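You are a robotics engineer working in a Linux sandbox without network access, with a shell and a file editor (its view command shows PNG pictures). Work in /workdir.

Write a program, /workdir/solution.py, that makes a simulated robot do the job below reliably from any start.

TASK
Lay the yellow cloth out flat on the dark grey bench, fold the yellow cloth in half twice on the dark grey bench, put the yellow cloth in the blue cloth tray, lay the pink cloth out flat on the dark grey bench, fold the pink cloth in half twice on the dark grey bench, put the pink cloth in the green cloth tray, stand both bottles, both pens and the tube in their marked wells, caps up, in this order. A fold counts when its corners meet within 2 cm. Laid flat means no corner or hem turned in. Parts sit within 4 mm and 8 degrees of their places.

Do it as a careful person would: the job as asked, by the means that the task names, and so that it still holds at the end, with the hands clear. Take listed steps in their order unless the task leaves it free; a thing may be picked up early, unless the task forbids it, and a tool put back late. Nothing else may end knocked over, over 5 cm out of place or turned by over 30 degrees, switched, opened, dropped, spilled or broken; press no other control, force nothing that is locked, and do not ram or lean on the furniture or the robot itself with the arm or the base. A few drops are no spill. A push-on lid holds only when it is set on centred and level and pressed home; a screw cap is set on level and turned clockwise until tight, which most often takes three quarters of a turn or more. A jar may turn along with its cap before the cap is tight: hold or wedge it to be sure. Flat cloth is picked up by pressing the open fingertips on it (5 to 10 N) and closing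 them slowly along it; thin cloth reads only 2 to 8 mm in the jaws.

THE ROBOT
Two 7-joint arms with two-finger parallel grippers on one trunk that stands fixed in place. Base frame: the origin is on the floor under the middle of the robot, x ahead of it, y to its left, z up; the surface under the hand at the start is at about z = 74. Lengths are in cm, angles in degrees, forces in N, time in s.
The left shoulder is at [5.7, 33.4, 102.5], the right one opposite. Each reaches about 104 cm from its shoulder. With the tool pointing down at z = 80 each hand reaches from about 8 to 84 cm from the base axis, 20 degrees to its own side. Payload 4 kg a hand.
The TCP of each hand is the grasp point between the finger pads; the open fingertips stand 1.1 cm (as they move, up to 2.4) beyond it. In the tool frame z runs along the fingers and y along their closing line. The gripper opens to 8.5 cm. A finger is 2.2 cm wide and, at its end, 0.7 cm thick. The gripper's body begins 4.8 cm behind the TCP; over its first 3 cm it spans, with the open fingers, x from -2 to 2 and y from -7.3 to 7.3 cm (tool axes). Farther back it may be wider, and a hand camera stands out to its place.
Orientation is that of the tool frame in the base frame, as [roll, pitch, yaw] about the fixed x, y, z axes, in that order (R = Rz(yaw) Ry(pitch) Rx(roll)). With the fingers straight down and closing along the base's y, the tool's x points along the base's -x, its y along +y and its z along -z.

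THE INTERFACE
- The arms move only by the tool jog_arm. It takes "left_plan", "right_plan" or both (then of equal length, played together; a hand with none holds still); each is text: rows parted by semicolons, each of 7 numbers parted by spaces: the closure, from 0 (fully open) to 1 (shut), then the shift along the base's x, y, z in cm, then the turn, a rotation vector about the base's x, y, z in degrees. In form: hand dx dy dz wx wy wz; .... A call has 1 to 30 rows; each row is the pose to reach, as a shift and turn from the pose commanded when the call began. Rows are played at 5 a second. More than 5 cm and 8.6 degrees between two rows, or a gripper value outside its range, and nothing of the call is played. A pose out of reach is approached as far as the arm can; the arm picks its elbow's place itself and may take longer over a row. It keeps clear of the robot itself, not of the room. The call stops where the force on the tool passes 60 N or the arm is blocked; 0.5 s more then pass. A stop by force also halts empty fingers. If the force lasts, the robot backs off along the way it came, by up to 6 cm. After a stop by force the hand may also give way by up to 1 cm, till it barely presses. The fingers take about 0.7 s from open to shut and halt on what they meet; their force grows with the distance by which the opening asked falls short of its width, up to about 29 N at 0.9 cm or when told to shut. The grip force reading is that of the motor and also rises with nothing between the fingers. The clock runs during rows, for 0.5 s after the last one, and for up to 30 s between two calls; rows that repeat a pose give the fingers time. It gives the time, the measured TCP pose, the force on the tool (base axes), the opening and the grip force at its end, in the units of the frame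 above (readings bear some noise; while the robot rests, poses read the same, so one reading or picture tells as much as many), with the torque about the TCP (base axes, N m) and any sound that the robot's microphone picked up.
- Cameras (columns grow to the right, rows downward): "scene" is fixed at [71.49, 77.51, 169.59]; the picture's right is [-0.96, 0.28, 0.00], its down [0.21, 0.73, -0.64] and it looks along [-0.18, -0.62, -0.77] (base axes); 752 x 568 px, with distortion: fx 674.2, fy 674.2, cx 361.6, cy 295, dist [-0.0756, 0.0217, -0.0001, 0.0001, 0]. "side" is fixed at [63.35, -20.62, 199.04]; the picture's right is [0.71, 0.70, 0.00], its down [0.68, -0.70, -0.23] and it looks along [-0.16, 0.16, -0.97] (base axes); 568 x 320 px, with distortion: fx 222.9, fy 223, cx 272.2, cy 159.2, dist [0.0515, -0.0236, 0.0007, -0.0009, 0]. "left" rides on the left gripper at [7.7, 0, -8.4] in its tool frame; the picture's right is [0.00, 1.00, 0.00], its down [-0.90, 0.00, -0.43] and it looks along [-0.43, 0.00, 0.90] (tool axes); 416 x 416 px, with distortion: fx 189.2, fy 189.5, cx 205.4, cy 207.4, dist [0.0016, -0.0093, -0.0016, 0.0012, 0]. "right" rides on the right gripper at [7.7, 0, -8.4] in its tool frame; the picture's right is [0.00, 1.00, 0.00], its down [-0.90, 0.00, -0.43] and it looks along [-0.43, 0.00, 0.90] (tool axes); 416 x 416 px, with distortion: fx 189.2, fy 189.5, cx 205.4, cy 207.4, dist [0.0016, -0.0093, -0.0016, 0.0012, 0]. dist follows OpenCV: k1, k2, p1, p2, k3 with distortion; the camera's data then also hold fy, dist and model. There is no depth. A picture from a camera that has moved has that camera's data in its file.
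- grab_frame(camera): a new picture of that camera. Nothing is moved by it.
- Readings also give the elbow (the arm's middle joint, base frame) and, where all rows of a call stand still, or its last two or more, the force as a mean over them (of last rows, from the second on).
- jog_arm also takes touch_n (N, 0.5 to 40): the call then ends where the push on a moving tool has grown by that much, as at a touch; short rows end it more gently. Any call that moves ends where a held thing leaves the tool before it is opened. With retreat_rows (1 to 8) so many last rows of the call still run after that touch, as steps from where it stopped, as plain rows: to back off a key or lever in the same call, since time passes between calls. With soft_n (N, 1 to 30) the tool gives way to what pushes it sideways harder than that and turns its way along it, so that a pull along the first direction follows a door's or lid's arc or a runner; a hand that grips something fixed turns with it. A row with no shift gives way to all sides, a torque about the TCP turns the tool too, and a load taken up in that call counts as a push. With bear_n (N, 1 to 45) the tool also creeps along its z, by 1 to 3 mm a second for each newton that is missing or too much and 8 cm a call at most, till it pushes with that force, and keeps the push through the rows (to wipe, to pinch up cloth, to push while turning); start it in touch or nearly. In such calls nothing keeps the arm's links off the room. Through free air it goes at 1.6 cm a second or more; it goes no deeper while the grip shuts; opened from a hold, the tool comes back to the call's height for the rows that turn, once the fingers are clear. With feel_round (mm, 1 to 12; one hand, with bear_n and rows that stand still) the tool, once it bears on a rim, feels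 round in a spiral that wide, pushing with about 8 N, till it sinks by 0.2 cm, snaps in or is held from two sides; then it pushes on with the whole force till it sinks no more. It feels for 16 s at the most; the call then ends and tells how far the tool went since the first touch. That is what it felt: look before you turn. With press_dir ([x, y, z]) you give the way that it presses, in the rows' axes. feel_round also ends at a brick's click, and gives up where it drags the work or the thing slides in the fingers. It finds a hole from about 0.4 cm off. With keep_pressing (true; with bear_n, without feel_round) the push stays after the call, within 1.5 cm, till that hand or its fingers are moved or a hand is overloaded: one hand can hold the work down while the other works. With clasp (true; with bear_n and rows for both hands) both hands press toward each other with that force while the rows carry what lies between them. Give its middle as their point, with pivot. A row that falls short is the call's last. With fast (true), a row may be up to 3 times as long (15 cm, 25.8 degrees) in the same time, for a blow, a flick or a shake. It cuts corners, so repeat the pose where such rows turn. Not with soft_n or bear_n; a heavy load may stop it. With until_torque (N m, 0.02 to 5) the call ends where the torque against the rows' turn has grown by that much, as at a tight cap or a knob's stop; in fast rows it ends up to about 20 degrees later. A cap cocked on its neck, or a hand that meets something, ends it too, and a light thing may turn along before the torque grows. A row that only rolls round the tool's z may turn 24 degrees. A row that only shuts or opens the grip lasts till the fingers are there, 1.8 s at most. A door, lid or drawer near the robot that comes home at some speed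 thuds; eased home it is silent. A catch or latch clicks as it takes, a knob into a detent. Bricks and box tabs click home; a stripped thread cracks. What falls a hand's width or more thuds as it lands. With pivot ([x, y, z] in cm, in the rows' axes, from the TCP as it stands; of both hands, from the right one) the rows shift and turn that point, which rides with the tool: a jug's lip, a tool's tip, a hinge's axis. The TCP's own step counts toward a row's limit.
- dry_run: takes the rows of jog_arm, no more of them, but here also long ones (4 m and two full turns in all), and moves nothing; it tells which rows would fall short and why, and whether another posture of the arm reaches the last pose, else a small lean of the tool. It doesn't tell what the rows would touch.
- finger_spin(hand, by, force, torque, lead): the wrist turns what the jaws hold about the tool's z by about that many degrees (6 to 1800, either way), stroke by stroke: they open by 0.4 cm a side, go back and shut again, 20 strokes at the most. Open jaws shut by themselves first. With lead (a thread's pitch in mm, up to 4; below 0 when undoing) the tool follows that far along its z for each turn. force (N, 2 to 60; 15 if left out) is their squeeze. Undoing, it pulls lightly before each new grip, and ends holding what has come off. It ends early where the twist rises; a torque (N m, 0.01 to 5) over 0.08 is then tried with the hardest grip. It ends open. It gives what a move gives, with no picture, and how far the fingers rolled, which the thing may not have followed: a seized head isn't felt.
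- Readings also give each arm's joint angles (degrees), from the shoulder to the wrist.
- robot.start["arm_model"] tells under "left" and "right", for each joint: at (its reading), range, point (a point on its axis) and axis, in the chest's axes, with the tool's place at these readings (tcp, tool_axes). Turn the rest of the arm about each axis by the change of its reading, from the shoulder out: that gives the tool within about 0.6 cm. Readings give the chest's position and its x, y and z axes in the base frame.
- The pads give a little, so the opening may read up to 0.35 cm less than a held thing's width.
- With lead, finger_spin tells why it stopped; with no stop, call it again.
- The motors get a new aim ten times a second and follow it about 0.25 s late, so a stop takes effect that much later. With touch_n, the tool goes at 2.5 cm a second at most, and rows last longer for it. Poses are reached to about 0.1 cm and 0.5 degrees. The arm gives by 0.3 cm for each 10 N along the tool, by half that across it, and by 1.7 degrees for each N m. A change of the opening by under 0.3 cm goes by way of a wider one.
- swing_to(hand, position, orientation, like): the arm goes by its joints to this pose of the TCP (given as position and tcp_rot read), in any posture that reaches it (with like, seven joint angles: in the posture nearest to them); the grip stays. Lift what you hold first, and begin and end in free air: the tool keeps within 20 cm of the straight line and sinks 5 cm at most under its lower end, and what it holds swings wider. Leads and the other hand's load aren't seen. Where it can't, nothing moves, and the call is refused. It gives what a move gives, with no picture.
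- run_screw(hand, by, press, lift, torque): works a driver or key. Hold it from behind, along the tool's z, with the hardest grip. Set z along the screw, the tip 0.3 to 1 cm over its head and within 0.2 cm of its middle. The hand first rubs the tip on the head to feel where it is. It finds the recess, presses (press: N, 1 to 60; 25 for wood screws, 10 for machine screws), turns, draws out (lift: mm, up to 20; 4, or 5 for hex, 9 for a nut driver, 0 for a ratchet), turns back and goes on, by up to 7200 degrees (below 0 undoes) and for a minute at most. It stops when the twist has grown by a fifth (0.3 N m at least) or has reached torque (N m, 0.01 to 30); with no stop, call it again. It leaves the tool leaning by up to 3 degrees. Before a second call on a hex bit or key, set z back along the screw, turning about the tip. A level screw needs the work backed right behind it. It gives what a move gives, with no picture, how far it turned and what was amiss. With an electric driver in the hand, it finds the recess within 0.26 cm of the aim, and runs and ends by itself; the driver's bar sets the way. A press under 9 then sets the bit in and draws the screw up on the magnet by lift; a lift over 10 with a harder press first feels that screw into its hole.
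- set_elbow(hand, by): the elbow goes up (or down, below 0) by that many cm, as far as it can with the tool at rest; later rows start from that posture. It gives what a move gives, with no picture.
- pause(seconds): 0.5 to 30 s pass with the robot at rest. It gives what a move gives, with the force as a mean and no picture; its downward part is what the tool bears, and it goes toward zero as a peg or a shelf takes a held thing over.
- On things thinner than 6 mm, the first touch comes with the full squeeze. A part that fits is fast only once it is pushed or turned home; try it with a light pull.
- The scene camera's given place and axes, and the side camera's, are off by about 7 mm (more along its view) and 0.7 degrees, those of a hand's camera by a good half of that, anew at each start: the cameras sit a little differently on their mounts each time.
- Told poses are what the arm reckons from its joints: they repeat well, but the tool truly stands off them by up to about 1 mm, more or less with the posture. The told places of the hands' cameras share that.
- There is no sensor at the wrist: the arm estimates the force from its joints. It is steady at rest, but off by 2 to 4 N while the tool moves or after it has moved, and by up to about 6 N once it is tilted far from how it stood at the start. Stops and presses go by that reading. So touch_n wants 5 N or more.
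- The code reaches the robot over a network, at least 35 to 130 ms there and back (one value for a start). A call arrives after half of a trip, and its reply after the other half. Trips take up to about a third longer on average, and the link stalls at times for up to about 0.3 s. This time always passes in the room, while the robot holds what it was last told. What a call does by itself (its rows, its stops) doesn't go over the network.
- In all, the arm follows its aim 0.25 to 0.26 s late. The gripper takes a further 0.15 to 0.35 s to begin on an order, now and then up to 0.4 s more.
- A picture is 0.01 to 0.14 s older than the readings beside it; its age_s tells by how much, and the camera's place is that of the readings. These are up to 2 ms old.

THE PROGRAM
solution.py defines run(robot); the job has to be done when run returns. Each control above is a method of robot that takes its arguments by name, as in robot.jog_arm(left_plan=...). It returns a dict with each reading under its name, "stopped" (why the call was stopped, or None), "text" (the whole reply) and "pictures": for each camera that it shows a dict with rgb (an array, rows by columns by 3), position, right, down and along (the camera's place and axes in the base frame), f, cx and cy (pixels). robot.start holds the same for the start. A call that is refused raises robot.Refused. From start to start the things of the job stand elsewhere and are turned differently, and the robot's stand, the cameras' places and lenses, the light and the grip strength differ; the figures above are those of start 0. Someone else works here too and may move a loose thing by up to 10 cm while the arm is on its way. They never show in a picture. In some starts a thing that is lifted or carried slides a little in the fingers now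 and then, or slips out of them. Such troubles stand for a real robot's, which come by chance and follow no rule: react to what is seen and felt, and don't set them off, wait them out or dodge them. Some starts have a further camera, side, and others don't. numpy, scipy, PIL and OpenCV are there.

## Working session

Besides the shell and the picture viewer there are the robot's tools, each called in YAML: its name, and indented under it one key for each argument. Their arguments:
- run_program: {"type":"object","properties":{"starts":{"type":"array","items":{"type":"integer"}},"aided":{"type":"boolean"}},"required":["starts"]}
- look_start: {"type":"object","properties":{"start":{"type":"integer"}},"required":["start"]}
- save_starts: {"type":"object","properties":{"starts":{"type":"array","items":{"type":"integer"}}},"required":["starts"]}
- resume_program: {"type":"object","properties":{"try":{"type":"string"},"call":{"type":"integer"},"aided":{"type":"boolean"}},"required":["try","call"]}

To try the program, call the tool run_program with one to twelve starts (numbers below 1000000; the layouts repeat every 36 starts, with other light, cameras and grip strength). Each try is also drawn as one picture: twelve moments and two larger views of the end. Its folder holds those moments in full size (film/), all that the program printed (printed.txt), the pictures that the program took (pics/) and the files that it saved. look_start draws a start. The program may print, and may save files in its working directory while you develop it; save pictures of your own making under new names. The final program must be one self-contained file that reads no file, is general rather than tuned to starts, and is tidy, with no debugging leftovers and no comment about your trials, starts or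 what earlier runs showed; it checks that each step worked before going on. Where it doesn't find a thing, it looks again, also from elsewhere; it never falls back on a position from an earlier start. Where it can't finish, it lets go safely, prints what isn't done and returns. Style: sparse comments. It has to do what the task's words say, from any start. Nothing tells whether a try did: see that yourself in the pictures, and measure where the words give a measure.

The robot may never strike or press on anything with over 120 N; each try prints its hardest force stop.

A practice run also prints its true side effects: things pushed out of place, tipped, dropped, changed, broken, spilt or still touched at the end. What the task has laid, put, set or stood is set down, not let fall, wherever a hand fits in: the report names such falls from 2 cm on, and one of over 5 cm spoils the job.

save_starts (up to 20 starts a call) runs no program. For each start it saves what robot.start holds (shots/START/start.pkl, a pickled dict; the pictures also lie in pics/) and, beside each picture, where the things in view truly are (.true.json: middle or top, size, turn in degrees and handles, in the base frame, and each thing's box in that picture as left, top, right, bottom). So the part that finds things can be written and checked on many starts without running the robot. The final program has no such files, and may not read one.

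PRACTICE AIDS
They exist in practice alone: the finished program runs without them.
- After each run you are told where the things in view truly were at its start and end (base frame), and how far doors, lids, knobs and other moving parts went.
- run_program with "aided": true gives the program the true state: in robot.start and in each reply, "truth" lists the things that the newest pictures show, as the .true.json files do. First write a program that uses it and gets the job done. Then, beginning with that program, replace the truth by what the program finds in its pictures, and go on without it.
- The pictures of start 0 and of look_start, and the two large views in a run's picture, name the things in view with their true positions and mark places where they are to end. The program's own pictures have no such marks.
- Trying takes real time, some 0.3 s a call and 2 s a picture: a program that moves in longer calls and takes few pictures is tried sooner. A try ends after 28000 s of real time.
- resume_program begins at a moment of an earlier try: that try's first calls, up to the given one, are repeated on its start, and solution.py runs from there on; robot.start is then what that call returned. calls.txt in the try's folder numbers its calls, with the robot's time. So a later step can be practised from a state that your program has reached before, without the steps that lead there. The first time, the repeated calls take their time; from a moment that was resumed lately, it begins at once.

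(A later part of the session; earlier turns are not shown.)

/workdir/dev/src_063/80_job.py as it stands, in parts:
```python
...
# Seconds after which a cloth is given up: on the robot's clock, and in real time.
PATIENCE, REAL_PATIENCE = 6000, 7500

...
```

run_program:
  starts: [1000,1001,1002,1003,1004,1005,1006,1007,1008,1009,1010,1011]
  aided: false

```text
start 1000: the program ran to its end; ended at 2430 s after 1074 calls; force stops 0; side effects: none; picture: runs/063_start1000/film.png
truly, at the start (base frame, cm): yellow cloth middle [67.6, 15.3, 76.2], its own corners [[59.2, 19.2, 74.1], [61.9, 9.7, 74.1], [77.2, 15.1, 74.1], [66.8, 22.1, 76.4]], 27% lying open; dark grey bench top [63.8, 7.0, 74.0], turned -90.0 degrees; blue cloth tray top [64.3, -24.5, 74.4], turned -90.0 degrees; pink cloth middle [63.7, -1.0, 75.8], its own corners [[54.5, -5.0, 74.1], [60.9, -1.2, 74.1], [75.4, -7.6, 74.1], [62.6, -4.9, 76.7]], 30% lying open; green cloth tray top [41.8, -24.5, 74.4], turned -90.0 degrees; kit block middle [69.5, 35.4, 75.5], turned -90.0 degrees; alcohol bottle middle [56.1, 50.7, 78.7], turned -33.0 degrees; cleaner bottle middle [39.4, 29.2, 78.7], turned -154.0 degrees; swab tube middle [57.9, 35.1, 78.1], turned -162.0 degrees; flux pen middle [41.0, 39.4, 74.8], turned 1.0 degrees; oil pen middle [47.7, 27.2, 74.8], turned -10.0 degrees; green cloth tray middle [41.8, -24.5, 75.2], turned -90.0 degrees; black plug middle [55.3, 66.3, 74.6], turned -90.0 degrees; blue cloth tray middle [64.3, -24.5, 75.2], turned -90.0 degrees; black test lead middle [42.1, 69.5, 74.3]; black plug middle [55.3, 72.7, 74.6], turned -90.0 degrees
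truly, at the end (base frame, cm): yellow cloth middle [63.8, -23.8, 75.0], its own corners [[70.0, -17.2, 74.5], [68.0, -16.3, 74.5], [70.1, -16.5, 74.6], [69.9, -17.3, 75.8]], 27% lying open; dark grey bench top [63.8, 7.0, 74.0], turned -90.0 degrees; blue cloth tray top [64.3, -24.5, 74.4], turned -90.0 degrees; pink cloth middle [41.9, -24.0, 74.8], its own corners [[48.5, -18.1, 74.5], [47.9, -17.3, 74.5], [48.3, -17.1, 74.6], [48.1, -17.7, 75.7]], 27% lying open; green cloth tray top [41.8, -24.5, 74.4], turned -90.0 degrees; kit block middle [69.5, 35.5, 75.5], turned -90.0 degrees; alcohol bottle middle [72.1, 41.1, 79.2], turned -33.0 degrees; cleaner bottle middle [72.2, 35.2, 79.2], turned -154.0 degrees; swab tube middle [72.2, 30.1, 78.6], turned -162.0 degrees; flux pen middle [67.0, 38.2, 80.7], turned -52.0 degrees; oil pen middle [67.1, 32.5, 80.7], turned -13.0 degrees; green cloth tray middle [41.8, -24.5, 75.2], turned -90.0 degrees; blue cloth tray middle [64.3, -24.5, 75.2], turned -90.0 degrees

start 1001: the program ran to its end; ended at 2661 s after 1085 calls; force stops 0; side effects: none; picture: runs/063_start1001/film.png
truly, at the start (base frame, cm): yellow cloth middle [73.0, 18.4, 75.8], its own corners [[64.5, 23.2, 74.1], [67.2, 13.7, 74.2], [79.7, 17.1, 74.1], [75.3, 26.6, 74.3]], 32% lying open; dark grey bench top [68.8, 7.0, 74.0], turned -90.0 degrees; blue cloth tray top [69.3, -24.5, 74.4], turned -90.0 degrees; pink cloth middle [69.1, -3.3, 75.8], its own corners [[59.3, -6.3, 74.1], [66.7, -3.5, 74.1], [81.8, -9.8, 74.1], [67.9, -5.4, 76.1]], 31% lying open; green cloth tray top [46.8, -24.5, 74.4], turned -90.0 degrees; kit block middle [72.7, 40.1, 75.5], turned -119.0 degrees; alcohol bottle middle [40.2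, 50.1, 78.7], turned -50.0 degrees; cleaner bottle middle [58.6, 38.4, 78.7], turned -172.0 degrees; swab tube middle [58.2, 30.7, 78.1], turned 19.0 degrees; flux pen middle [48.3, 43.4, 74.8], turned 13.0 degrees; oil pen middle [40.4, 29.1, 74.8], turned -32.0 degrees; green cloth tray middle [46.8, -24.5, 75.2], turned -90.0 degrees
truly, at the end (base frame, cm): yellow cloth middle [69.5, -24.2, 74.8], its own corners [[75.6, -17.5, 75.1], [75.7, -17.5, 74.9], [75.8, -18.2, 74.5], [75.7, -17.8, 75.3]], 27% lying open; dark grey bench top [68.8, 7.0, 74.0], turned -90.0 degrees; blue cloth tray top [69.3, -24.6, 74.4], turned -90.0 degrees; pink cloth middle [46.1, 4.8, 74.4], its own corners [[52.6, 11.3, 74.5], [52.3, 11.5, 75.2], [52.6, 11.2, 75.2], [52.9, 10.4, 74.2]], 28% lying open; green cloth tray top [46.8, -24.5, 74.4], turned -90.0 degrees; kit block middle [72.7, 40.1, 75.5], turned -119.0 degrees; alcohol bottle middle [40.2, 50.1, 78.7], turned -50.0 degrees; cleaner bottle middle [58.6, 38.4, 78.7], turned -172.0 degrees; swab tube middle [58.2, 30.7, 78.1], turned 19.0 degrees; flux pen middle [48.3, 43.4, 74.8], turned 13.0 degrees; oil pen middle [39.1, 32.0, 74.8], turned -33.0 degrees; green cloth tray middle [46.8, -24.5, 75.2], turned -90.0 degrees; blue cloth tray middle [69.3, -24.6, 75.2], turned -90.0 degrees
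Stopped: the pink cloth would not lie flat and fold neatly into its tray. Not done: the pink cloth, the alcohol bottle, the cleaner bottle, the flux pen, the oil pen, the swab tube.

start 1002: the program ran to its end; ended at 2652 s after 1121 calls; force stops 0; side effects: none; picture: runs/063_start1002/film.png
truly, at the start (base frame, cm): yellow cloth middle [49.6, 6.7, 75.8], its own corners [[40.7, 9.8, 74.1], [44.0, 1.8, 74.6], [58.8, 5.6, 74.1], [53.0, 15.0, 74.7]], 32% lying open; dark grey bench top [53.8, -3.0, 74.0], turned -90.0 degrees; blue cloth tray top [54.3, -34.5, 74.4], turned -90.0 degrees; pink cloth middle [62.5, -10.6, 75.6], its own corners [[54.1, -15.2, 74.1], [60.9, -12.6, 74.1], [69.5, -19.3, 74.1], [60.9, -14.0, 74.6]], 31% lying open; green cloth tray top [31.8, -34.5, 74.4], turned -90.0 degrees; kit block middle [61.5, 25.7, 75.5], turned 133.0 degrees; alcohol bottle middle [44.2, 42.6, 78.7], turned 176.0 degrees; cleaner bottle middle [32.6, 15.5, 78.7], turned 98.0 degrees; swab tube middle [41.0, 26.2, 78.1], turned -32.0 degrees; flux pen middle [34.0, 25.6, 74.8], turned 2.0 degrees; oil pen middle [27.6, 33.7, 74.8], turned 18.0 degrees; blue cloth tray middle [54.3, -34.5, 75.2], turned -90.0 degrees; green cloth tray middle [31.8, -34.5, 75.2], turned -90.0 degrees; tissue box middle [83.3, -27.0, 76.7], turned -91.0 degrees
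truly, at the end (base frame, cm): yellow cloth middle [54.2, -33.9, 74.8], its own corners [[47.5, -27.4, 74.9], [47.8, -28.1, 75.7], [47.3, -28.4, 74.5], [47.6, -27.4, 74.7]], 27% lying open; dark grey bench top [53.8, -3.0, 74.0], turned -90.0 degrees; blue cloth tray top [54.3, -34.5, 74.4], turned -90.0 degrees; pink cloth middle [47.1, -5.6, 74.3], its own corners [[35.0, 9.3, 74.2], [61.5, 4.7, 74.5], [59.8, -20.1, 74.6], [32.6, -18.2, 74.1]], 96% lying open; green cloth tray top [31.8, -34.5, 74.4], turned -90.0 degrees; kit block middle [61.5, 25.7, 75.5], turned 133.0 degrees; alcohol bottle middle [44.2, 42.6, 78.7], turned 176.0 degrees; cleaner bottle middle [32.6, 15.5, 78.7], turned 98.0 degrees; swab tube middle [41.0, 26.2, 78.1], turned -32.0 degrees; flux pen middle [34.0, 25.6, 74.8], turned 2.0 degrees; oil pen middle [27.6, 33.7, 74.8], turned 18.0 degrees; green cloth tray middle [31.8, -34.5, 75.2], turned -90.0 degrees; blue cloth tray middle [54.3, -34.5, 75.2], turned -90.0 degrees; black plug middle [45.4, 56.3, 74.6], turned -90.0 degrees; black test lead middle [32.1, 59.5, 74.3]; black plug middle [45.4, 62.7, 74.6], turned -90.0 degrees
Stopped: the pink cloth would not lie flat and fold neatly into its tray. Not done: the pink cloth, the alcohol bottle, the cleaner bottle, the flux pen, the oil pen, the swab tube.

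start 1003: the program ran to its end; ended at 2427 s after 1101 calls; force stops 0; side effects: none; picture: runs/063_start1003/film.png
truly, at the start (base frame, cm): yellow cloth middle [70.8, 1.3, 76.2], its own corners [[62.2, 4.2, 74.1], [61.1, -2.6, 75.2], [79.3, 0.6, 74.1], [70.5, 9.1, 74.7]], 30% lying open; dark grey bench top [63.8, -8.0, 74.0], turned -90.0 degrees; blue cloth tray top [64.3, -39.5, 74.4], turned -90.0 degrees; pink cloth middle [63.4, -16.7, 75.6], its own corners [[54.3, -20.1, 74.1], [61.3, -19.3, 74.1], [72.9, -25.3, 74.1], [62.2, -19.8, 75.9]], 33% lying open; green cloth tray top [41.8, -39.5, 74.4], turned -90.0 degrees; kit block middle [62.2, 24.4, 75.5], turned -117.0 degrees; alcohol bottle middle [34.0, 10.4, 78.7], turned -134.0 degrees; cleaner bottle middle [35.3, 36.8, 78.7], turned 35.0 degrees; swab tube middle [50.1, 33.2, 78.1], turned -18.0 degrees; flux pen middle [42.9, 24.4, 74.8], turned -17.0 degrees; oil pen middle [48.8, 21.4, 74.8], turned 7.0 degrees; green cloth tray middle [41.8, -39.5, 75.2], turned -90.0 degrees; blue cloth tray middle [64.3, -39.5, 75.2], turned -90.0 degrees; black plug middle [55.4, 51.3, 74.6], turned -90.0 degrees
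truly, at the end (base frame, cm): yellow cloth middle [64.8, -39.0, 74.8], its own corners [[71.3, -32.1, 74.9], [71.1, -32.3, 74.7], [71.3, -32.9, 74.5], [71.1, -32.7, 75.1]], 27% lying open; dark grey bench top [63.8, -8.0, 74.0], turned -90.0 degrees; blue cloth tray top [64.3, -39.5, 74.4], turned -90.0 degrees; pink cloth middle [42.3, -38.7, 74.8], its own corners [[49.1, -33.1, 74.5], [48.6, -32.3, 75.5], [48.9, -32.2, 75.3], [49.0, -32.4, 75.1]], 26% lying open; green cloth tray top [41.8, -39.5, 74.4], turned -90.0 degrees; kit block middle [62.3, 24.4, 75.5], turned -118.0 degrees; alcohol bottle middle [67.2, 27.9, 79.2], turned -134.0 degrees; cleaner bottle middle [64.6, 22.8, 79.2], turned 39.0 degrees; swab tube middle [62.1, 18.0, 78.6], turned -18.0 degrees; flux pen middle [61.4, 27.9, 80.7], turned -67.0 degrees; oil pen middle [58.8, 22.7, 80.7], turned -36.0 degrees; green cloth tray middle [41.8, -39.5, 75.2], turned -90.0 degrees; black test lead middle [42.1, 54.5, 74.3]; black plug middle [55.4, 51.3, 74.6], turned -90.0 degrees; blue cloth tray middle [64.3, -39.5, 75.2], turned -90.0 degrees; black plug middle [55.4, 57.7, 74.6], turned -90.0 degrees

start 1004: the program ran to its end; ended at 1346 s after 610 calls; force stops 0; side effects: none; picture: runs/063_start1004/film.png
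truly, at the start (base frame, cm): yellow cloth middle [58.4, 5.9, 75.9], its own corners [[49.2, 8.4, 74.1], [52.1, 0.6, 74.1], [65.8, 5.9, 74.3], [59.0, 13.5, 74.6]], 31% lying open; dark grey bench top [53.8, -3.0, 74.0], turned -90.0 degrees; blue cloth tray top [54.3, -34.5, 74.4], turned -90.0 degrees; pink cloth middle [60.3, -13.0, 75.8], its own corners [[52.0, -18.8, 74.1], [58.8, -15.1, 74.1], [72.8, -15.5, 74.1], [58.9, -14.9, 76.3]], 30% lying open; green cloth tray top [31.8, -34.5, 74.4], turned -90.0 degrees; kit block middle [50.9, 32.0, 75.5], turned -90.0 degrees; alcohol bottle middle [40.6, 6.7, 78.7], turned 111.0 degrees; cleaner bottle middle [28.6, 6.1, 78.7], turned -37.0 degrees; swab tube middle [31.4, 41.8, 78.1], turned -25.0 degrees; flux pen middle [21.2, 20.5, 74.8], turned 1.0 degrees; oil pen middle [26.3, 30.7, 74.8], turned 13.0 degrees; blue cloth tray middle [54.3, -34.5, 75.2], turned -90.0 degrees; green cloth tray middle [31.8, -34.5, 75.2], turned -90.0 degrees
truly, at the end (base frame, cm): yellow cloth middle [54.4, -34.4, 74.8], its own corners [[60.6, -28.0, 74.9], [60.3, -27.4, 74.7], [60.6, -27.5, 74.5], [61.0, -28.1, 74.5]], 28% lying open; dark grey bench top [53.8, -3.0, 74.0], turned -90.0 degrees; blue cloth tray top [54.4, -34.9, 74.4], turned -91.0 degrees; pink cloth middle [32.2, -33.9, 74.8], its own corners [[38.8, -27.2, 74.8], [38.6, -27.3, 74.7], [38.4, -28.1, 74.5], [38.8, -27.7, 75.0]], 27% lying open; green cloth tray top [31.8, -34.5, 74.4], turned -90.0 degrees; kit block middle [51.0, 32.0, 75.5], turned -90.0 degrees; alcohol bottle middle [53.7, 37.4, 79.2], turned 111.0 degrees; cleaner bottle middle [53.7, 31.7, 79.2], turned -37.0 degrees; swab tube middle [53.7, 26.3, 78.6], turned -25.0 degrees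; flux pen middle [48.5, 34.7, 80.7], turned -52.0 degrees; oil pen middle [48.5, 28.8, 80.7], turned 51.0 degrees; green cloth tray middle [31.8, -34.5, 75.2], turned -90.0 degrees; blue cloth tray middle [54.4, -34.9, 75.2], turned -91.0 degrees; black plug middle [45.3, 56.3, 74.6], turned -90.0 degrees; black test lead middle [32.1, 59.5, 74.3]; black plug middle [45.3, 62.7, 74.6], turned -90.0 degrees

start 1005: the program ran to its end; ended at 1133 s after 534 calls; force stops 0; side effects: none; picture: runs/063_start1005/film.png
truly, at the start (base frame, cm): yellow cloth middle [58.2, 10.4, 75.6], its own corners [[48.5, 13.5, 74.1], [52.7, 4.3, 74.1], [66.7, 10.2, 74.1], [61.1, 19.4, 74.1]], 33% lying open; dark grey bench top [58.8, 2.0, 74.0], turned -90.0 degrees; blue cloth tray top [59.3, -29.5, 74.4], turned -90.0 degrees; pink cloth middle [56.6, -5.0, 75.6], its own corners [[47.9, -9.6, 74.1], [55.5, -7.0, 74.1], [66.6, -10.5, 74.1], [57.4, -8.8, 74.7]], 29% lying open; green cloth tray top [36.8, -29.5, 74.4], turned -90.0 degrees; kit block middle [66.2, 33.3, 75.5], turned -104.0 degrees; alcohol bottle middle [46.9, 33.9, 78.7], turned 32.0 degrees; cleaner bottle middle [45.0, 11.5, 78.7], turned -179.0 degrees; swab tube middle [31.5, 40.4, 78.1], turned -140.0 degrees; flux pen middle [43.6, 21.7, 74.8], turned -7.0 degrees; oil pen middle [28.9, 29.4, 74.8], turned -32.0 degrees; blue cloth tray middle [59.3, -29.5, 75.2], turned -90.0 degrees; green cloth tray middle [36.8, -29.5, 75.2], turned -90.0 degrees; tissue box middle [88.3, -22.0, 76.7], turned -91.0 degrees; black plug middle [50.4, 61.3, 74.6], turned -90.0 degrees
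truly, at the end (base frame, cm): yellow cloth middle [59.5, -29.3, 74.8], its own corners [[65.8, -22.3, 74.7], [65.8, -23.0, 74.9], [65.8, -23.0, 74.5], [65.6, -22.6, 74.6]], 26% lying open; dark grey bench top [58.8, 2.0, 74.0], turned -90.0 degrees; blue cloth tray top [59.3, -29.5, 74.4], turned -90.0 degrees; pink cloth middle [37.2, -29.1, 74.8], its own corners [[43.9, -23.0, 74.5], [43.3, -22.6, 76.2], [43.4, -22.1, 74.8], [43.4, -22.3, 74.5]], 27% lying open; green cloth tray top [36.8, -29.5, 74.4], turned -90.0 degrees; kit block middle [66.3, 33.3, 75.5], turned -105.0 degrees; alcohol bottle middle [70.3, 37.9, 79.2], turned 32.0 degrees; cleaner bottle middle [68.8, 32.3, 79.2], turned -179.0 degrees; swab tube middle [67.4, 27.3, 78.6], turned -140.0 degrees; flux pen middle [64.4, 36.5, 80.7], turned -66.0 degrees; oil pen middle [63.0, 31.1, 80.7], turned -21.0 degrees; green cloth tray middle [36.8, -29.5, 75.2], turned -90.0 degrees; blue cloth tray middle [59.3, -29.5, 75.2], turned -90.0 degrees; black plug middle [50.4, 61.3, 74.6], turned -90.0 degrees; black test lead middle [37.1, 64.5, 74.3]; black plug middle [50.4, 67.7, 74.6], turned -90.0 degrees

start 1006: the program ran to its end; ended at 2631 s after 1110 calls; force stops 0; side effects: none; picture: runs/063_start1006/film.png
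truly, at the start (base frame, cm): yellow cloth middle [59.2, 10.5, 75.8], its own corners [[50.9, 12.9, 74.1], [49.5, 6.3, 75.8], [67.9, 9.1, 74.1], [59.7, 18.7, 74.1]], 31% lying open; dark grey bench top [53.8, -3.0, 74.0], turned -90.0 degrees; blue cloth tray top [54.3, -34.5, 74.4], turned -90.0 degrees; pink cloth middle [62.3, -13.7, 75.8], its own corners [[54.3, -17.3, 74.1], [61.4, -15.0, 74.1], [69.0, -23.2, 74.1], [58.8, -17.5, 76.3]], 29% lying open; green cloth tray top [31.8, -34.5, 74.4], turned -90.0 degrees; kit block middle [44.7, 44.8, 75.5], turned -94.0 degrees; alcohol bottle middle [41.7, 19.7, 78.7], turned 107.0 degrees; cleaner bottle middle [41.5, 29.5, 78.7], turned -179.0 degrees; swab tube middle [30.1, 15.4, 78.1], turned 115.0 degrees; flux pen middle [32.1, 30.8, 74.8], turned 11.0 degrees; oil pen middle [23.2, 23.3, 74.8], turned -6.0 degrees; blue cloth tray middle [54.3, -34.5, 75.2], turned -90.0 degrees; black plug middle [45.4, 56.3, 74.6], turned -90.0 degrees; green cloth tray middle [31.8, -34.5, 75.2], turned -90.0 degrees; right test fixture middle [59.6, 64.5, 80.6], turned -90.0 degrees; black plug middle [45.4, 62.7, 74.6], turned -90.0 degrees
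truly, at the end (base frame, cm): yellow cloth middle [42.0, -5.1, 74.2], its own corners [[53.8, 10.4, 74.1], [26.4, 6.3, 74.1], [30.7, -20.6, 74.1], [57.3, -16.7, 74.1]], 100% lying open; dark grey bench top [53.8, -3.0, 74.0], turned -90.0 degrees; blue cloth tray top [54.6, -34.7, 74.4], turned -91.0 degrees; pink cloth middle [83.2, -12.7, 76.2], its own corners [[80.9, -5.5, 74.1], [82.2, -16.5, 74.1], [83.1, -22.5, 74.1], [80.3, -16.6, 76.7]], 22% lying open; green cloth tray top [31.8, -34.5, 74.4], turned -90.0 degrees; kit block middle [44.7, 44.8, 75.5], turned -94.0 degrees; alcohol bottle middle [41.7, 19.7, 78.7], turned 107.0 degrees; cleaner bottle middle [41.5, 29.5, 78.7], turned -179.0 degrees; swab tube middle [30.1, 15.4, 78.1], turned 115.0 degrees; flux pen middle [32.1, 30.8, 74.8], turned 11.0 degrees; oil pen middle [23.2, 23.3, 74.8], turned -6.0 degrees; green cloth tray middle [31.8, -34.5, 75.2], turned -90.0 degrees; blue cloth tray middle [54.6, -34.7, 75.2], turned -91.0 degrees; black plug middle [45.4, 56.3, 74.6], turned -90.0 degrees; black test lead middle [32.1, 59.5, 74.3]; black plug middle [45.4, 62.7, 74.6], turned -90.0 degrees
Stopped: the yellow cloth would not lie flat and fold neatly into its tray. Not done: the yellow cloth, the pink cloth, the alcohol bottle, the cleaner bottle, the flux pen, the oil pen, the swab tube.

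start 1007: the program ran to its end; ended at 1218 s after 543 calls; force stops 0; side effects: none; picture: runs/063_start1007/film.png
truly, at the start (base frame, cm): yellow cloth middle [62.7, 15.7, 75.9], its own corners [[54.1, 18.5, 74.1], [53.3, 11.7, 75.1], [70.8, 14.4, 74.1], [62.9, 23.7, 74.2]], 32% lying open; dark grey bench top [58.8, 7.0, 74.0], turned -90.0 degrees; blue cloth tray top [59.3, -24.5, 74.4], turned -90.0 degrees; pink cloth middle [55.5, -2.8, 75.7], its own corners [[46.2, -5.2, 74.1], [53.9, -3.6, 74.1], [65.4, -9.6, 74.1], [55.4, -5.0, 75.0]], 29% lying open; green cloth tray top [36.8, -24.5, 74.4], turned -90.0 degrees; kit block middle [55.4, 38.0, 75.5], turned -107.0 degrees; alcohol bottle middle [47.1, 22.6, 78.7], turned 15.0 degrees; cleaner bottle middle [40.0, 51.4, 78.7], turned -171.0 degrees; swab tube middle [44.0, 32.3, 78.1], turned -110.0 degrees; flux pen middle [35.6, 35.6, 74.8], turned 4.0 degrees; oil pen middle [25.8, 35.9, 74.8], turned 0.0 degrees; blue cloth tray middle [59.3, -24.5, 75.2], turned -90.0 degrees; green cloth tray middle [36.8, -24.5, 75.2], turned -90.0 degrees; tissue box middle [88.3, -17.0, 76.7], turned -91.0 degrees
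truly, at the end (base frame, cm): yellow cloth middle [59.3, -24.1, 74.9], its own corners [[52.3, -17.8, 74.8], [52.6, -17.9, 74.5], [52.9, -17.6, 74.6], [53.5, -17.8, 74.8]], 27% lying open; dark grey bench top [58.8, 7.0, 74.0], turned -90.0 degrees; blue cloth tray top [59.3, -24.5, 74.4], turned -90.0 degrees; pink cloth middle [37.1, -24.2, 74.8], its own corners [[43.5, -18.2, 74.5], [43.2, -17.7, 75.1], [43.5, -17.4, 74.9], [43.6, -17.6, 74.8]], 28% lying open; green cloth tray top [36.8, -24.6, 74.4], turned -90.0 degrees; kit block middle [55.4, 38.0, 75.5], turned -107.0 degrees; alcohol bottle middle [59.6, 42.2, 79.2], turned 15.0 degrees; cleaner bottle middle [57.8, 36.9, 79.2], turned -172.0 degrees; swab tube middle [56.1, 31.8, 78.6], turned -110.0 degrees; flux pen middle [53.7, 41.3, 80.7], turned -66.0 degrees; oil pen middle [52.0, 35.8, 80.7], turned -35.0 degrees; green cloth tray middle [36.8, -24.6, 75.2], turned -90.0 degrees; blue cloth tray middle [59.3, -24.5, 75.2], turned -90.0 degrees; black plug middle [50.4, 66.3, 74.6], turned -90.0 degrees; black test lead middle [37.1, 69.5, 74.3]

start 1008: the program ran to its end; ended at 2533 s after 1076 calls; force stops 0; side effects: none; picture: runs/063_start1008/film.png
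truly, at the start (base frame, cm): yellow cloth middle [65.5, 12.8, 75.8], its own corners [[56.6, 15.6, 74.1], [57.1, 6.7, 74.1], [74.3, 15.6, 74.1], [64.3, 20.7, 74.1]], 31% lying open; dark grey bench top [58.8, 2.0, 74.0], turned -90.0 degrees; blue cloth tray top [59.3, -29.5, 74.4], turned -90.0 degrees; pink cloth middle [60.6, -3.7, 75.7], its own corners [[51.7, -8.4, 74.1], [58.9, -5.7, 74.1], [71.0, -10.6, 74.1], [59.5, -7.8, 75.7]], 31% lying open; green cloth tray top [36.8, -29.5, 74.4], turned -90.0 degrees; kit block middle [64.0, 34.1, 75.5], turned 155.0 degrees; alcohol bottle middle [45.9, 27.9, 78.7], turned -87.0 degrees; cleaner bottle middle [41.4, 14.5, 78.7], turned 42.0 degrees; swab tube middle [48.3, 39.4, 78.1], turned -170.0 degrees; flux pen middle [38.0, 25.9, 74.8], turned 15.0 degrees; oil pen middle [28.2, 31.4, 74.8], turned -4.0 degrees; blue cloth tray middle [59.3, -29.5, 75.2], turned -90.0 degrees; green cloth tray middle [36.8, -29.5, 75.2], turned -90.0 degrees
truly, at the end (base frame, cm): yellow cloth middle [59.4, -29.1, 74.8], its own corners [[66.0, -23.1, 74.5], [65.7, -22.4, 74.5], [65.8, -22.3, 74.7], [65.8, -22.8, 74.9]], 27% lying open; dark grey bench top [58.8, 2.0, 74.0], turned -90.0 degrees; blue cloth tray top [59.3, -29.5, 74.4], turned -90.0 degrees; pink cloth middle [46.0, -1.2, 74.3], its own corners [[32.5, -14.3, 74.1], [35.0, 11.4, 74.5], [49.8, 10.6, 76.5], [51.5, -13.9, 76.1]], 80% lying open; green cloth tray top [36.8, -29.5, 74.4], turned -90.0 degrees; kit block middle [64.0, 34.1, 75.5], turned 155.0 degrees; alcohol bottle middle [45.9, 27.9, 78.7], turned -87.0 degrees; cleaner bottle middle [51.1, 20.9, 78.7], turned 42.0 degrees; swab tube middle [48.3, 39.4, 78.1], turned -170.0 degrees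; flux pen middle [38.0, 25.9, 74.8], turned 15.0 degrees; oil pen middle [28.2, 31.4, 74.8], turned -4.0 degrees; green cloth tray middle [36.8, -29.5, 75.2], turned -90.0 degrees; blue cloth tray middle [59.3, -29.5, 75.2], turned -90.0 degrees; black plug middle [50.4, 61.3, 74.6], turned -90.0 degrees; black test lead middle [37.1, 64.5, 74.3]; black plug middle [50.4, 67.7, 74.6], turned -90.0 degrees
Stopped: the pink cloth would not lie flat and fold neatly into its tray. Not done: the pink cloth, the alcohol bottle, the cleaner bottle, the flux pen, the oil pen, the swab tube.

start 1009: the program ran to its end; ended at 1290 s after 595 calls; force stops 0; side effects: none; picture: runs/063_start1009/film.png
truly, at the start (base frame, cm): yellow cloth middle [59.3, 11.5, 75.8], its own corners [[49.8, 13.5, 74.1], [53.0, 6.2, 74.1], [65.7, 11.9, 74.1], [58.2, 19.6, 74.1]], 31% lying open; dark grey bench top [58.8, 2.0, 74.0], turned -90.0 degrees; blue cloth tray top [59.3, -29.5, 74.4], turned -90.0 degrees; pink cloth middle [59.9, -9.4, 75.6], its own corners [[51.3, -13.9, 74.1], [58.2, -11.3, 74.1], [70.6, -13.4, 74.1], [59.1, -13.7, 74.9]], 30% lying open; green cloth tray top [36.8, -29.5, 74.4], turned -90.0 degrees; kit block middle [58.5, 33.6, 75.5], turned -76.0 degrees; alcohol bottle middle [47.9, 48.0, 78.7], turned 178.0 degrees; cleaner bottle middle [31.6, 20.6, 78.7], turned 7.0 degrees; swab tube middle [40.6, 38.6, 78.1], turned -144.0 degrees; flux pen middle [46.7, 26.4, 74.8], turned -9.0 degrees; oil pen middle [31.5, 34.1, 74.8], turned 36.0 degrees; green cloth tray middle [36.8, -29.5, 75.2], turned -90.0 degrees; blue cloth tray middle [59.3, -29.5, 75.2], turned -90.0 degrees
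truly, at the end (base frame, cm): yellow cloth middle [58.8, -29.3, 74.8], its own corners [[52.2, -23.6, 74.5], [52.2, -23.4, 74.9], [52.4, -22.6, 74.7], [52.2, -22.8, 74.6]], 28% lying open; dark grey bench top [58.8, 2.0, 74.0], turned -90.0 degrees; blue cloth tray top [59.3, -29.5, 74.4], turned -90.0 degrees; pink cloth middle [36.9, -29.2, 74.8], its own corners [[43.0, -22.4, 74.8], [43.3, -22.9, 74.5], [43.1, -22.7, 74.6], [43.0, -22.5, 74.7]], 26% lying open; green cloth tray top [36.8, -29.6, 74.4], turned -90.0 degrees; kit block middle [58.6, 33.5, 75.5], turned -76.0 degrees; alcohol bottle middle [59.9, 39.5, 79.2], turned 177.0 degrees; cleaner bottle middle [61.2, 33.9, 79.2], turned 7.0 degrees; swab tube middle [62.5, 28.7, 78.6], turned -144.0 degrees; flux pen middle [55.6, 35.6, 80.7], turned -36.0 degrees; oil pen middle [56.9, 30.0, 80.7], turned 39.0 degrees; green cloth tray middle [36.8, -29.6, 75.2], turned -90.0 degrees; blue cloth tray middle [59.3, -29.5, 75.2], turned -90.0 degrees; black plug middle [50.4, 61.3, 74.6], turned -90.0 degrees; black test lead middle [37.1, 64.5, 74.3]; black plug middle [50.4, 67.7, 74.6], turned -90.0 degrees

start 1010: the program ran to its end; ended at 1582 s after 717 calls; force stops 0; side effects: none; picture: runs/063_start1010/film.png
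truly, at the start (base frame, cm): yellow cloth middle [70.2, 3.2, 75.9], its own corners [[61.8, 5.7, 74.1], [63.1, -2.3, 74.1], [79.7, 3.2, 74.1], [70.7, 10.0, 74.1]], 31% lying open; dark grey bench top [63.8, -8.0, 74.0], turned -90.0 degrees; blue cloth tray top [64.3, -39.5, 74.4], turned -90.0 degrees; pink cloth middle [64.9, -18.8, 75.6], its own corners [[56.0, -24.4, 74.1], [63.0, -20.6, 74.1], [76.4, -24.4, 74.1], [68.7, -17.5, 77.2]], 33% lying open; green cloth tray top [41.8, -39.5, 74.4], turned -90.0 degrees; kit block middle [56.2, 26.3, 75.5], turned -105.0 degrees; alcohol bottle middle [49.0, 8.4, 78.7], turned -139.0 degrees; cleaner bottle middle [35.7, 34.6, 78.7], turned -167.0 degrees; swab tube middle [40.6, 9.5, 78.1], turned -112.0 degrees; flux pen middle [40.7, 19.0, 74.8], turned 5.0 degrees; oil pen middle [35.9, 24.7, 74.8], turned 0.0 degrees; green cloth tray middle [41.8, -39.5, 75.2], turned -90.0 degrees; blue cloth tray middle [64.3, -39.5, 75.2], turned -90.0 degrees
truly, at the end (base frame, cm): yellow cloth middle [64.4, -39.0, 74.8], its own corners [[70.6, -32.3, 74.7], [70.5, -32.1, 74.6], [70.9, -32.6, 74.5], [70.4, -32.5, 74.9]], 26% lying open; dark grey bench top [63.8, -8.0, 74.0], turned -90.0 degrees; blue cloth tray top [64.3, -39.6, 74.4], turned -90.0 degrees; pink cloth middle [42.2, -38.9, 74.8], its own corners [[48.5, -32.4, 74.7], [48.9, -32.8, 75.3], [48.8, -33.2, 74.5], [48.6, -32.5, 74.5]], 27% lying open; green cloth tray top [41.8, -39.5, 74.4], turned -90.0 degrees; kit block middle [56.3, 26.3, 75.5], turned -105.0 degrees; alcohol bottle middle [60.3, 30.8, 79.2], turned -140.0 degrees; cleaner bottle middle [58.8, 25.3, 79.2], turned -168.0 degrees; swab tube middle [57.3, 20.3, 78.6], turned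 -111.0 degrees; flux pen middle [54.7, 29.4, 80.7], turned -38.0 degrees; oil pen middle [53.1, 24.1, 80.7], turned -36.0 degrees; green cloth tray middle [41.8, -39.5, 75.2], turned -90.0 degrees; black test lead middle [42.1, 54.5, 74.3]; black plug middle [55.3, 51.3, 74.6], turned -90.0 degrees; blue cloth tray middle [64.3, -39.6, 75.2], turned -90.0 degrees; black plug middle [55.3, 57.7, 74.6], turned -90.0 degrees

start 1011: the program ran to its end; ended at 1620 s after 723 calls; force stops 0; side effects: yellow cloth on the floor; picture: runs/063_start1011/film.png
truly, at the start (base frame, cm): yellow cloth middle [72.4, 5.1, 75.9], its own corners [[64.2, 9.8, 74.1], [66.2, 0.5, 74.4], [80.1, 4.9, 74.2], [72.9, 12.6, 74.6]], 30% lying open; dark grey bench top [68.8, -3.0, 74.0], turned -90.0 degrees; blue cloth tray top [69.3, -34.5, 74.4], turned -90.0 degrees; pink cloth middle [74.0, -11.5, 75.8], its own corners [[65.5, -16.7, 74.1], [72.8, -13.8, 74.1], [86.0, -13.6, 74.1], [73.5, -16.3, 76.3]], 30% lying open; green cloth tray top [46.8, -34.5, 74.4], turned -90.0 degrees; kit block middle [75.6, 25.5, 75.5], turned -33.0 degrees; alcohol bottle middle [45.9, 13.7, 78.7], turned 42.0 degrees; cleaner bottle middle [53.4, 30.3, 78.7], turned 96.0 degrees; swab tube middle [38.3, 20.8, 78.1], turned 47.0 degrees; flux pen middle [59.4, 35.8, 74.8], turned 12.0 degrees; oil pen middle [53.2, 19.7, 74.8], turned 8.0 degrees; green cloth tray middle [46.8, -34.5, 75.2], turned -90.0 degrees; blue cloth tray middle [69.3, -34.5, 75.2], turned -90.0 degrees
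truly, at the end (base frame, cm): yellow cloth middle [32.5, -3.8, 1.4], its own corners [[29.0, -11.3, 0.1], [28.8, 6.5, 0.5], [30.6, -7.9, 0.1], [28.1, -16.3, 0.5]], 32% lying open; dark grey bench top [68.8, -3.0, 74.0], turned -90.0 degrees; blue cloth tray top [69.3, -34.5, 74.4], turned -90.0 degrees; pink cloth middle [87.4, -13.9, 76.4], its own corners [[77.6, -10.3, 74.1], [90.8, -10.6, 74.1], [91.1, -10.3, 74.1], [89.0, -14.7, 74.1]], 20% lying open; green cloth tray top [46.8, -34.6, 74.4], turned -90.0 degrees; kit block middle [75.6, 25.5, 75.5], turned -33.0 degrees; alcohol bottle middle [45.2, 16.0, 78.7], turned 42.0 degrees; cleaner bottle middle [53.4, 30.3, 78.7], turned 96.0 degrees; swab tube middle [38.3, 20.8, 78.1], turned 48.0 degrees; flux pen middle [59.4, 35.8, 74.8], turned 12.0 degrees; oil pen middle [45.2, 29.7, 74.8], turned 8.0 degrees; green cloth tray middle [46.8, -34.6, 75.2], turned -90.0 degrees; black test lead middle [47.1, 59.5, 74.3]; black plug middle [60.4, 56.3, 74.6], turned -90.0 degrees; blue cloth tray middle [69.3, -34.5, 75.2], turned -90.0 degrees
Stopped: the yellow cloth was not found. Not done: the yellow cloth, the pink cloth, the alcohol bottle, the cleaner bottle, the flux pen, the oil pen, the swab tube.
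```

```bash
cd /workdir && sed -i 's/^PATIENCE, REAL_PATIENCE = 6000, 7500/PATIENCE, REAL_PATIENCE = 7000, 24000/' src/80_job.py && python3 dev/build.py final && grep -n 'PATIENCE' solution.py; ls runs/063_start1011 runs/063_start1011/pics | tail -45; tail -75 runs/063_start1011/calls.txt | cut -c1-210; cat runs/063_start10*/printed.txt | sort | uniq -c | cut -c1-200
```

```text
1727:PATIENCE, REAL_PATIENCE = 7000, 24000
1877:        while self.rig.now["clock"] < PATIENCE and time.time() - self.begun < REAL_PATIENCE:
726_right.png
728_left.json
728_left.png
729_right.json
729_right.png
731_left.json
731_left.png
732_right.json
732_right.png
734_left.json
734_left.png
735_right.json
735_right.png
745_left.json
745_left.png
746_right.json
746_right.png
749_left.json
749_left.png
750_right.json
750_right.png
764_left.json
764_left.png
765_right.json
765_right.png
767_left.json
767_left.png
768_right.json
768_right.png
770_left.json
770_left.png
771_right.json
771_right.png
773_left.json
773_left.png
774_right.json
774_right.png
776_left.json
776_left.png
777_right.json
777_right.png
779_left.json
779_left.png
780_right.json
780_right.png
649 1484.7 s jog_arm
650 1486.3 s jog_arm
651 1486.3 s grab_frame
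652 1486.4 s grab_frame
653 1489.3 s jog_arm
654 1490.6 s jog_arm
655 1492.4 s jog_arm
656 1501.8 s jog_arm
657 1505.7 s jog_arm
658 1507.0 s jog_arm
659 1510.4 s jog_arm
660 1512.2 s jog_arm
661 1514.7 s jog_arm
662 1518.0 s jog_arm
663 1519.8 s jog_arm
664 1521.7 s jog_arm
665 1523.2 s jog_arm
666 1525.3 s jog_arm
667 1525.3 s grab_frame
668 1525.4 s grab_frame
669 1529.0 s jog_arm
670 1529.1 s grab_frame
671 1529.2 s grab_frame
672 1532.7 s jog_arm
673 1532.8 s grab_frame
674 1533.0 s grab_frame
675 1535.8 s jog_arm
676 1535.9 s grab_frame
677 1536.0 s grab_frame
678 1537.4 s jog_arm
679 1539.1 s jog_arm
680 1549.1 s jog_arm
681 1551.4 s jog_arm
682 1554.4 s jog_arm
683 1558.1 s jog_arm
684 1559.5 s jog_arm
685 1561.7 s jog_arm
686 1563.6 s jog_arm
687 1563.7 s grab_frame
688 1563.8 s grab_frame
689 1566.3 s swing_to
690 1570.8 s jog_arm
691 1570.8 s grab_frame
692 1570.9 s grab_frame
693 1572.2 s jog_arm
694 1573.9 s jog_arm
695 1576.7 s jog_arm
696 1577.6 s jog_arm
697 1589.6 s jog_arm
698 1591.4 s jog_arm
699 1592.5 s jog_arm
700 1595.4 s jog_arm
701 1598.2 s jog_arm
702 1599.8 s jog_arm
703 1600.7 s jog_arm
704 1602.9 s jog_arm
705 1602.9 s grab_frame
706 1603.0 s grab_frame
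707 1604.4 s jog_arm
708 1604.5 s grab_frame
709 1604.6 s grab_frame
710 1606.8 s jog_arm
711 1606.8 s grab_frame
712 1606.9 s grab_frame
713 1609.5 s jog_arm
714 1609.6 s grab_frame
715 1609.6 s grab_frame
716 1613.0 s jog_arm
717 1613.1 s grab_frame
718 1613.2 s grab_frame
719 1615.5 s jog_arm
720 1615.5 s grab_frame
721 1615.6 s grab_frame
722 1617.2 s jog_arm
723 1620.2 s jog_arm
      3 Stopped: the pink cloth would not lie flat and fold neatly into its tray. Not done: the pink cloth, the alcohol bottle, the cleaner bottle, the flux pen, the oil pen, the swab tube.
      1 Stopped: the yellow cloth was not found. Not done: the yellow cloth, the pink cloth, the alcohol bottle, the cleaner bottle, the flux pen, the oil pen, the swab tube.
      1 Stopped: the yellow cloth would not lie flat and fold neatly into its tray. Not done: the yellow cloth, the pink cloth, the alcohol bottle, the cleaner bottle, the flux pen, the oil pen, the s
```

View /workdir/runs/063_start1011/film.png

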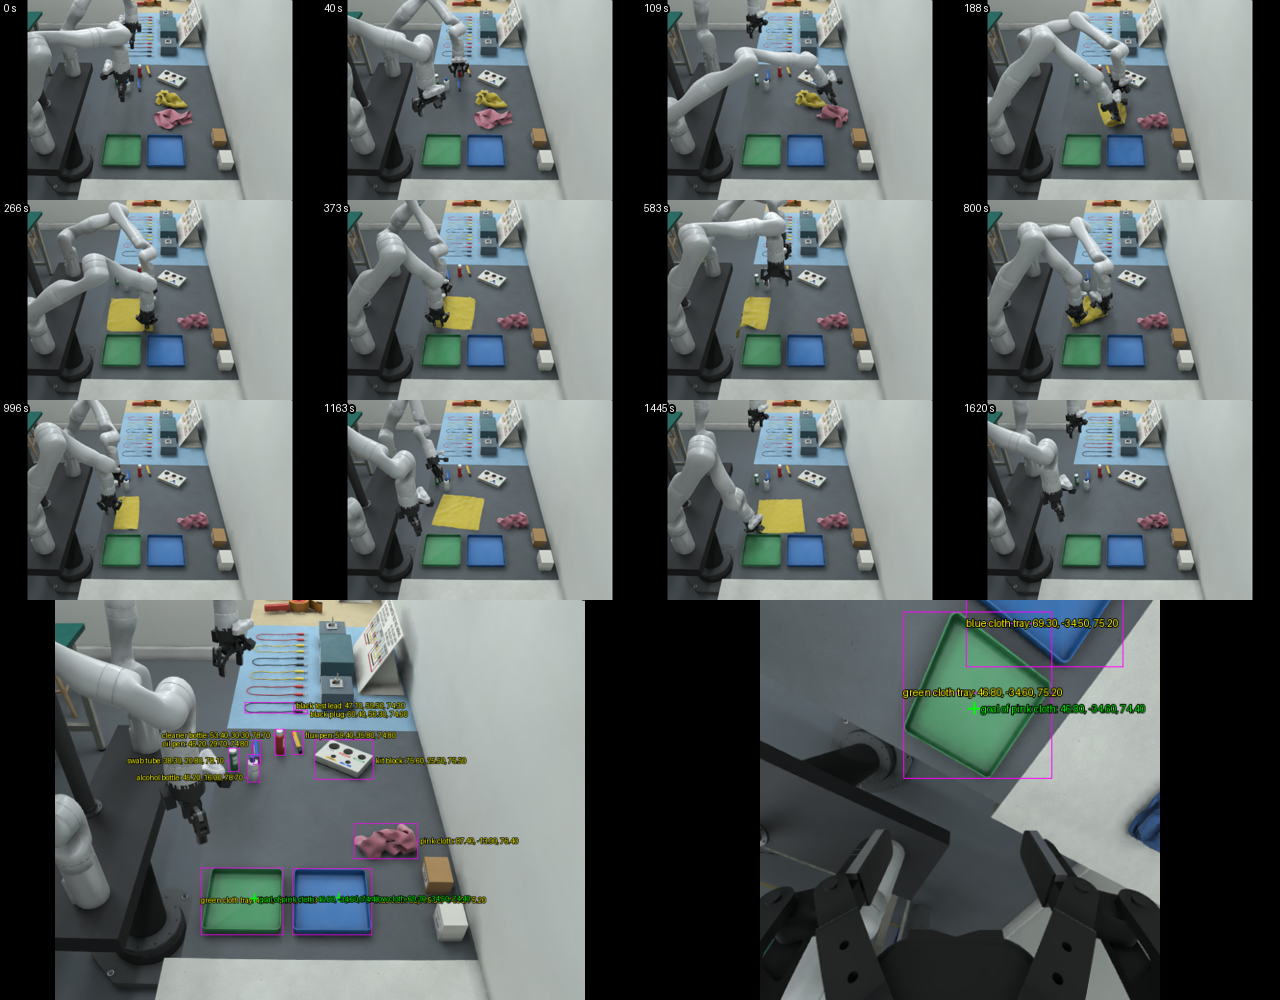

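```bash
cd /workdir && cat > dev/t63.py <<'EOF'
import glob,numpy as np,cv2,os,json
from collections import defaultdict
gaps=defaultdict(list); tiles=[]
for d in sorted(glob.glob('runs/063_start*')):
    L=[l.split() for l in open(d+'/calls.txt') if l[0].isdigit()]
    t=np.array([float(l[1]) for l in L]); k=[l[3] for l in L]; dt=np.diff(t,prepend=0)
    pics=sorted(glob.glob(d+'/pics/*.png'),key=lambda f:int(os.path.basename(f).split('_')[0]))
    pics=[p for p in pics if not os.path.basename(p).startswith('000')]
    gi=np.cumsum([x=='grab_frame' for x in k])-1
    ev=[]
    for i in range(2,len(L)-8):
        if k[i-1]==k[i-2]=='grab_frame' and k[i:i+6]==['jog_arm']*6 and dt[i]<2.2 and 2.3<dt[i+2]<3.6 and dt[i+3]<1.25 and dt[i+1]<2.6:
            j=i
            while j<len(L) and k[j]!='grab_frame': j+=1
            seq=np.round(dt[i+4:j],1).tolist()
            kind='fold' if max(dt[i+5:j],default=0)>3.9 and j-i<=15 else 'fetch' if j-i>15 else 'unfold'
            ev.append((t[i],kind,j-i,seq,j))
    print(d[-4:],' '.join('%.0f%s%d'%(e[0],e[1][:2],e[2]) for e in ev),'end',t[-1])
    for a,b in zip(ev,ev[1:]): gaps[a[1]].append(b[0]-a[0])
    for e in ev:
        if e[1]=='unfold' and e[4]<len(L) and len(pics)>gi[e[4]]+1:
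            im=cv2.resize(cv2.imread(pics[gi[e[4]]+1]),(160,160)); cv2.putText(im,'%s %.0f'%(d[-4:],e[0]),(2,12),0,.42,(0,0,255),1); tiles.append(im)
for kk,v in gaps.items(): print(kk,len(v),np.round(np.percentile(v,[25,50,75])),np.mean(v).round())
tiles=tiles[-48:]; tiles+=[tiles[0]*0]*(-len(tiles)%8)
cv2.imwrite('v/unf.png',np.vstack([np.hstack(tiles[i:i+8]) for i in range(0,len(tiles),8)]))
P='runs/063_start1011/pics/'
cv2.imwrite('v/end11.png',np.hstack([cv2.resize(cv2.imread(P+n+'.png'),(300,300)) for n in ('745_left','746_right','764_left','765_right')]))
EOF
python3 dev/t63.py
```

```text
1000 261un12 377fe24 1099un12 1246un11 end 2430.3
1001 2048un12 2622fo13 end 2661.4
1002 265un12 619fe24 1104un13 1218fo12 1704un12 1825un12 1946un11 end 2651.9
1003 712un12 941un11 1277un12 2224fo12 end 2426.6
1004 325un12 769un11 1137fo11 end 1346.2
1005 257un12 381un11 end 1132.9
1006 214un12 1009un12 1116fo11 1463un12 1784un12 end 2630.6
1007 346un12 end 1218.1
1008  end 2533.0
1009 740un12 1084un11 end 1290.0
1010 418un12 1130un11 end 1581.7
1011 1572un12 end 1620.2
unfold 18 [122. 329. 425.] 348.0
fetch 2 [545. 604. 663.] 604.0
fold 2 [381. 416. 452.] 416.0
```

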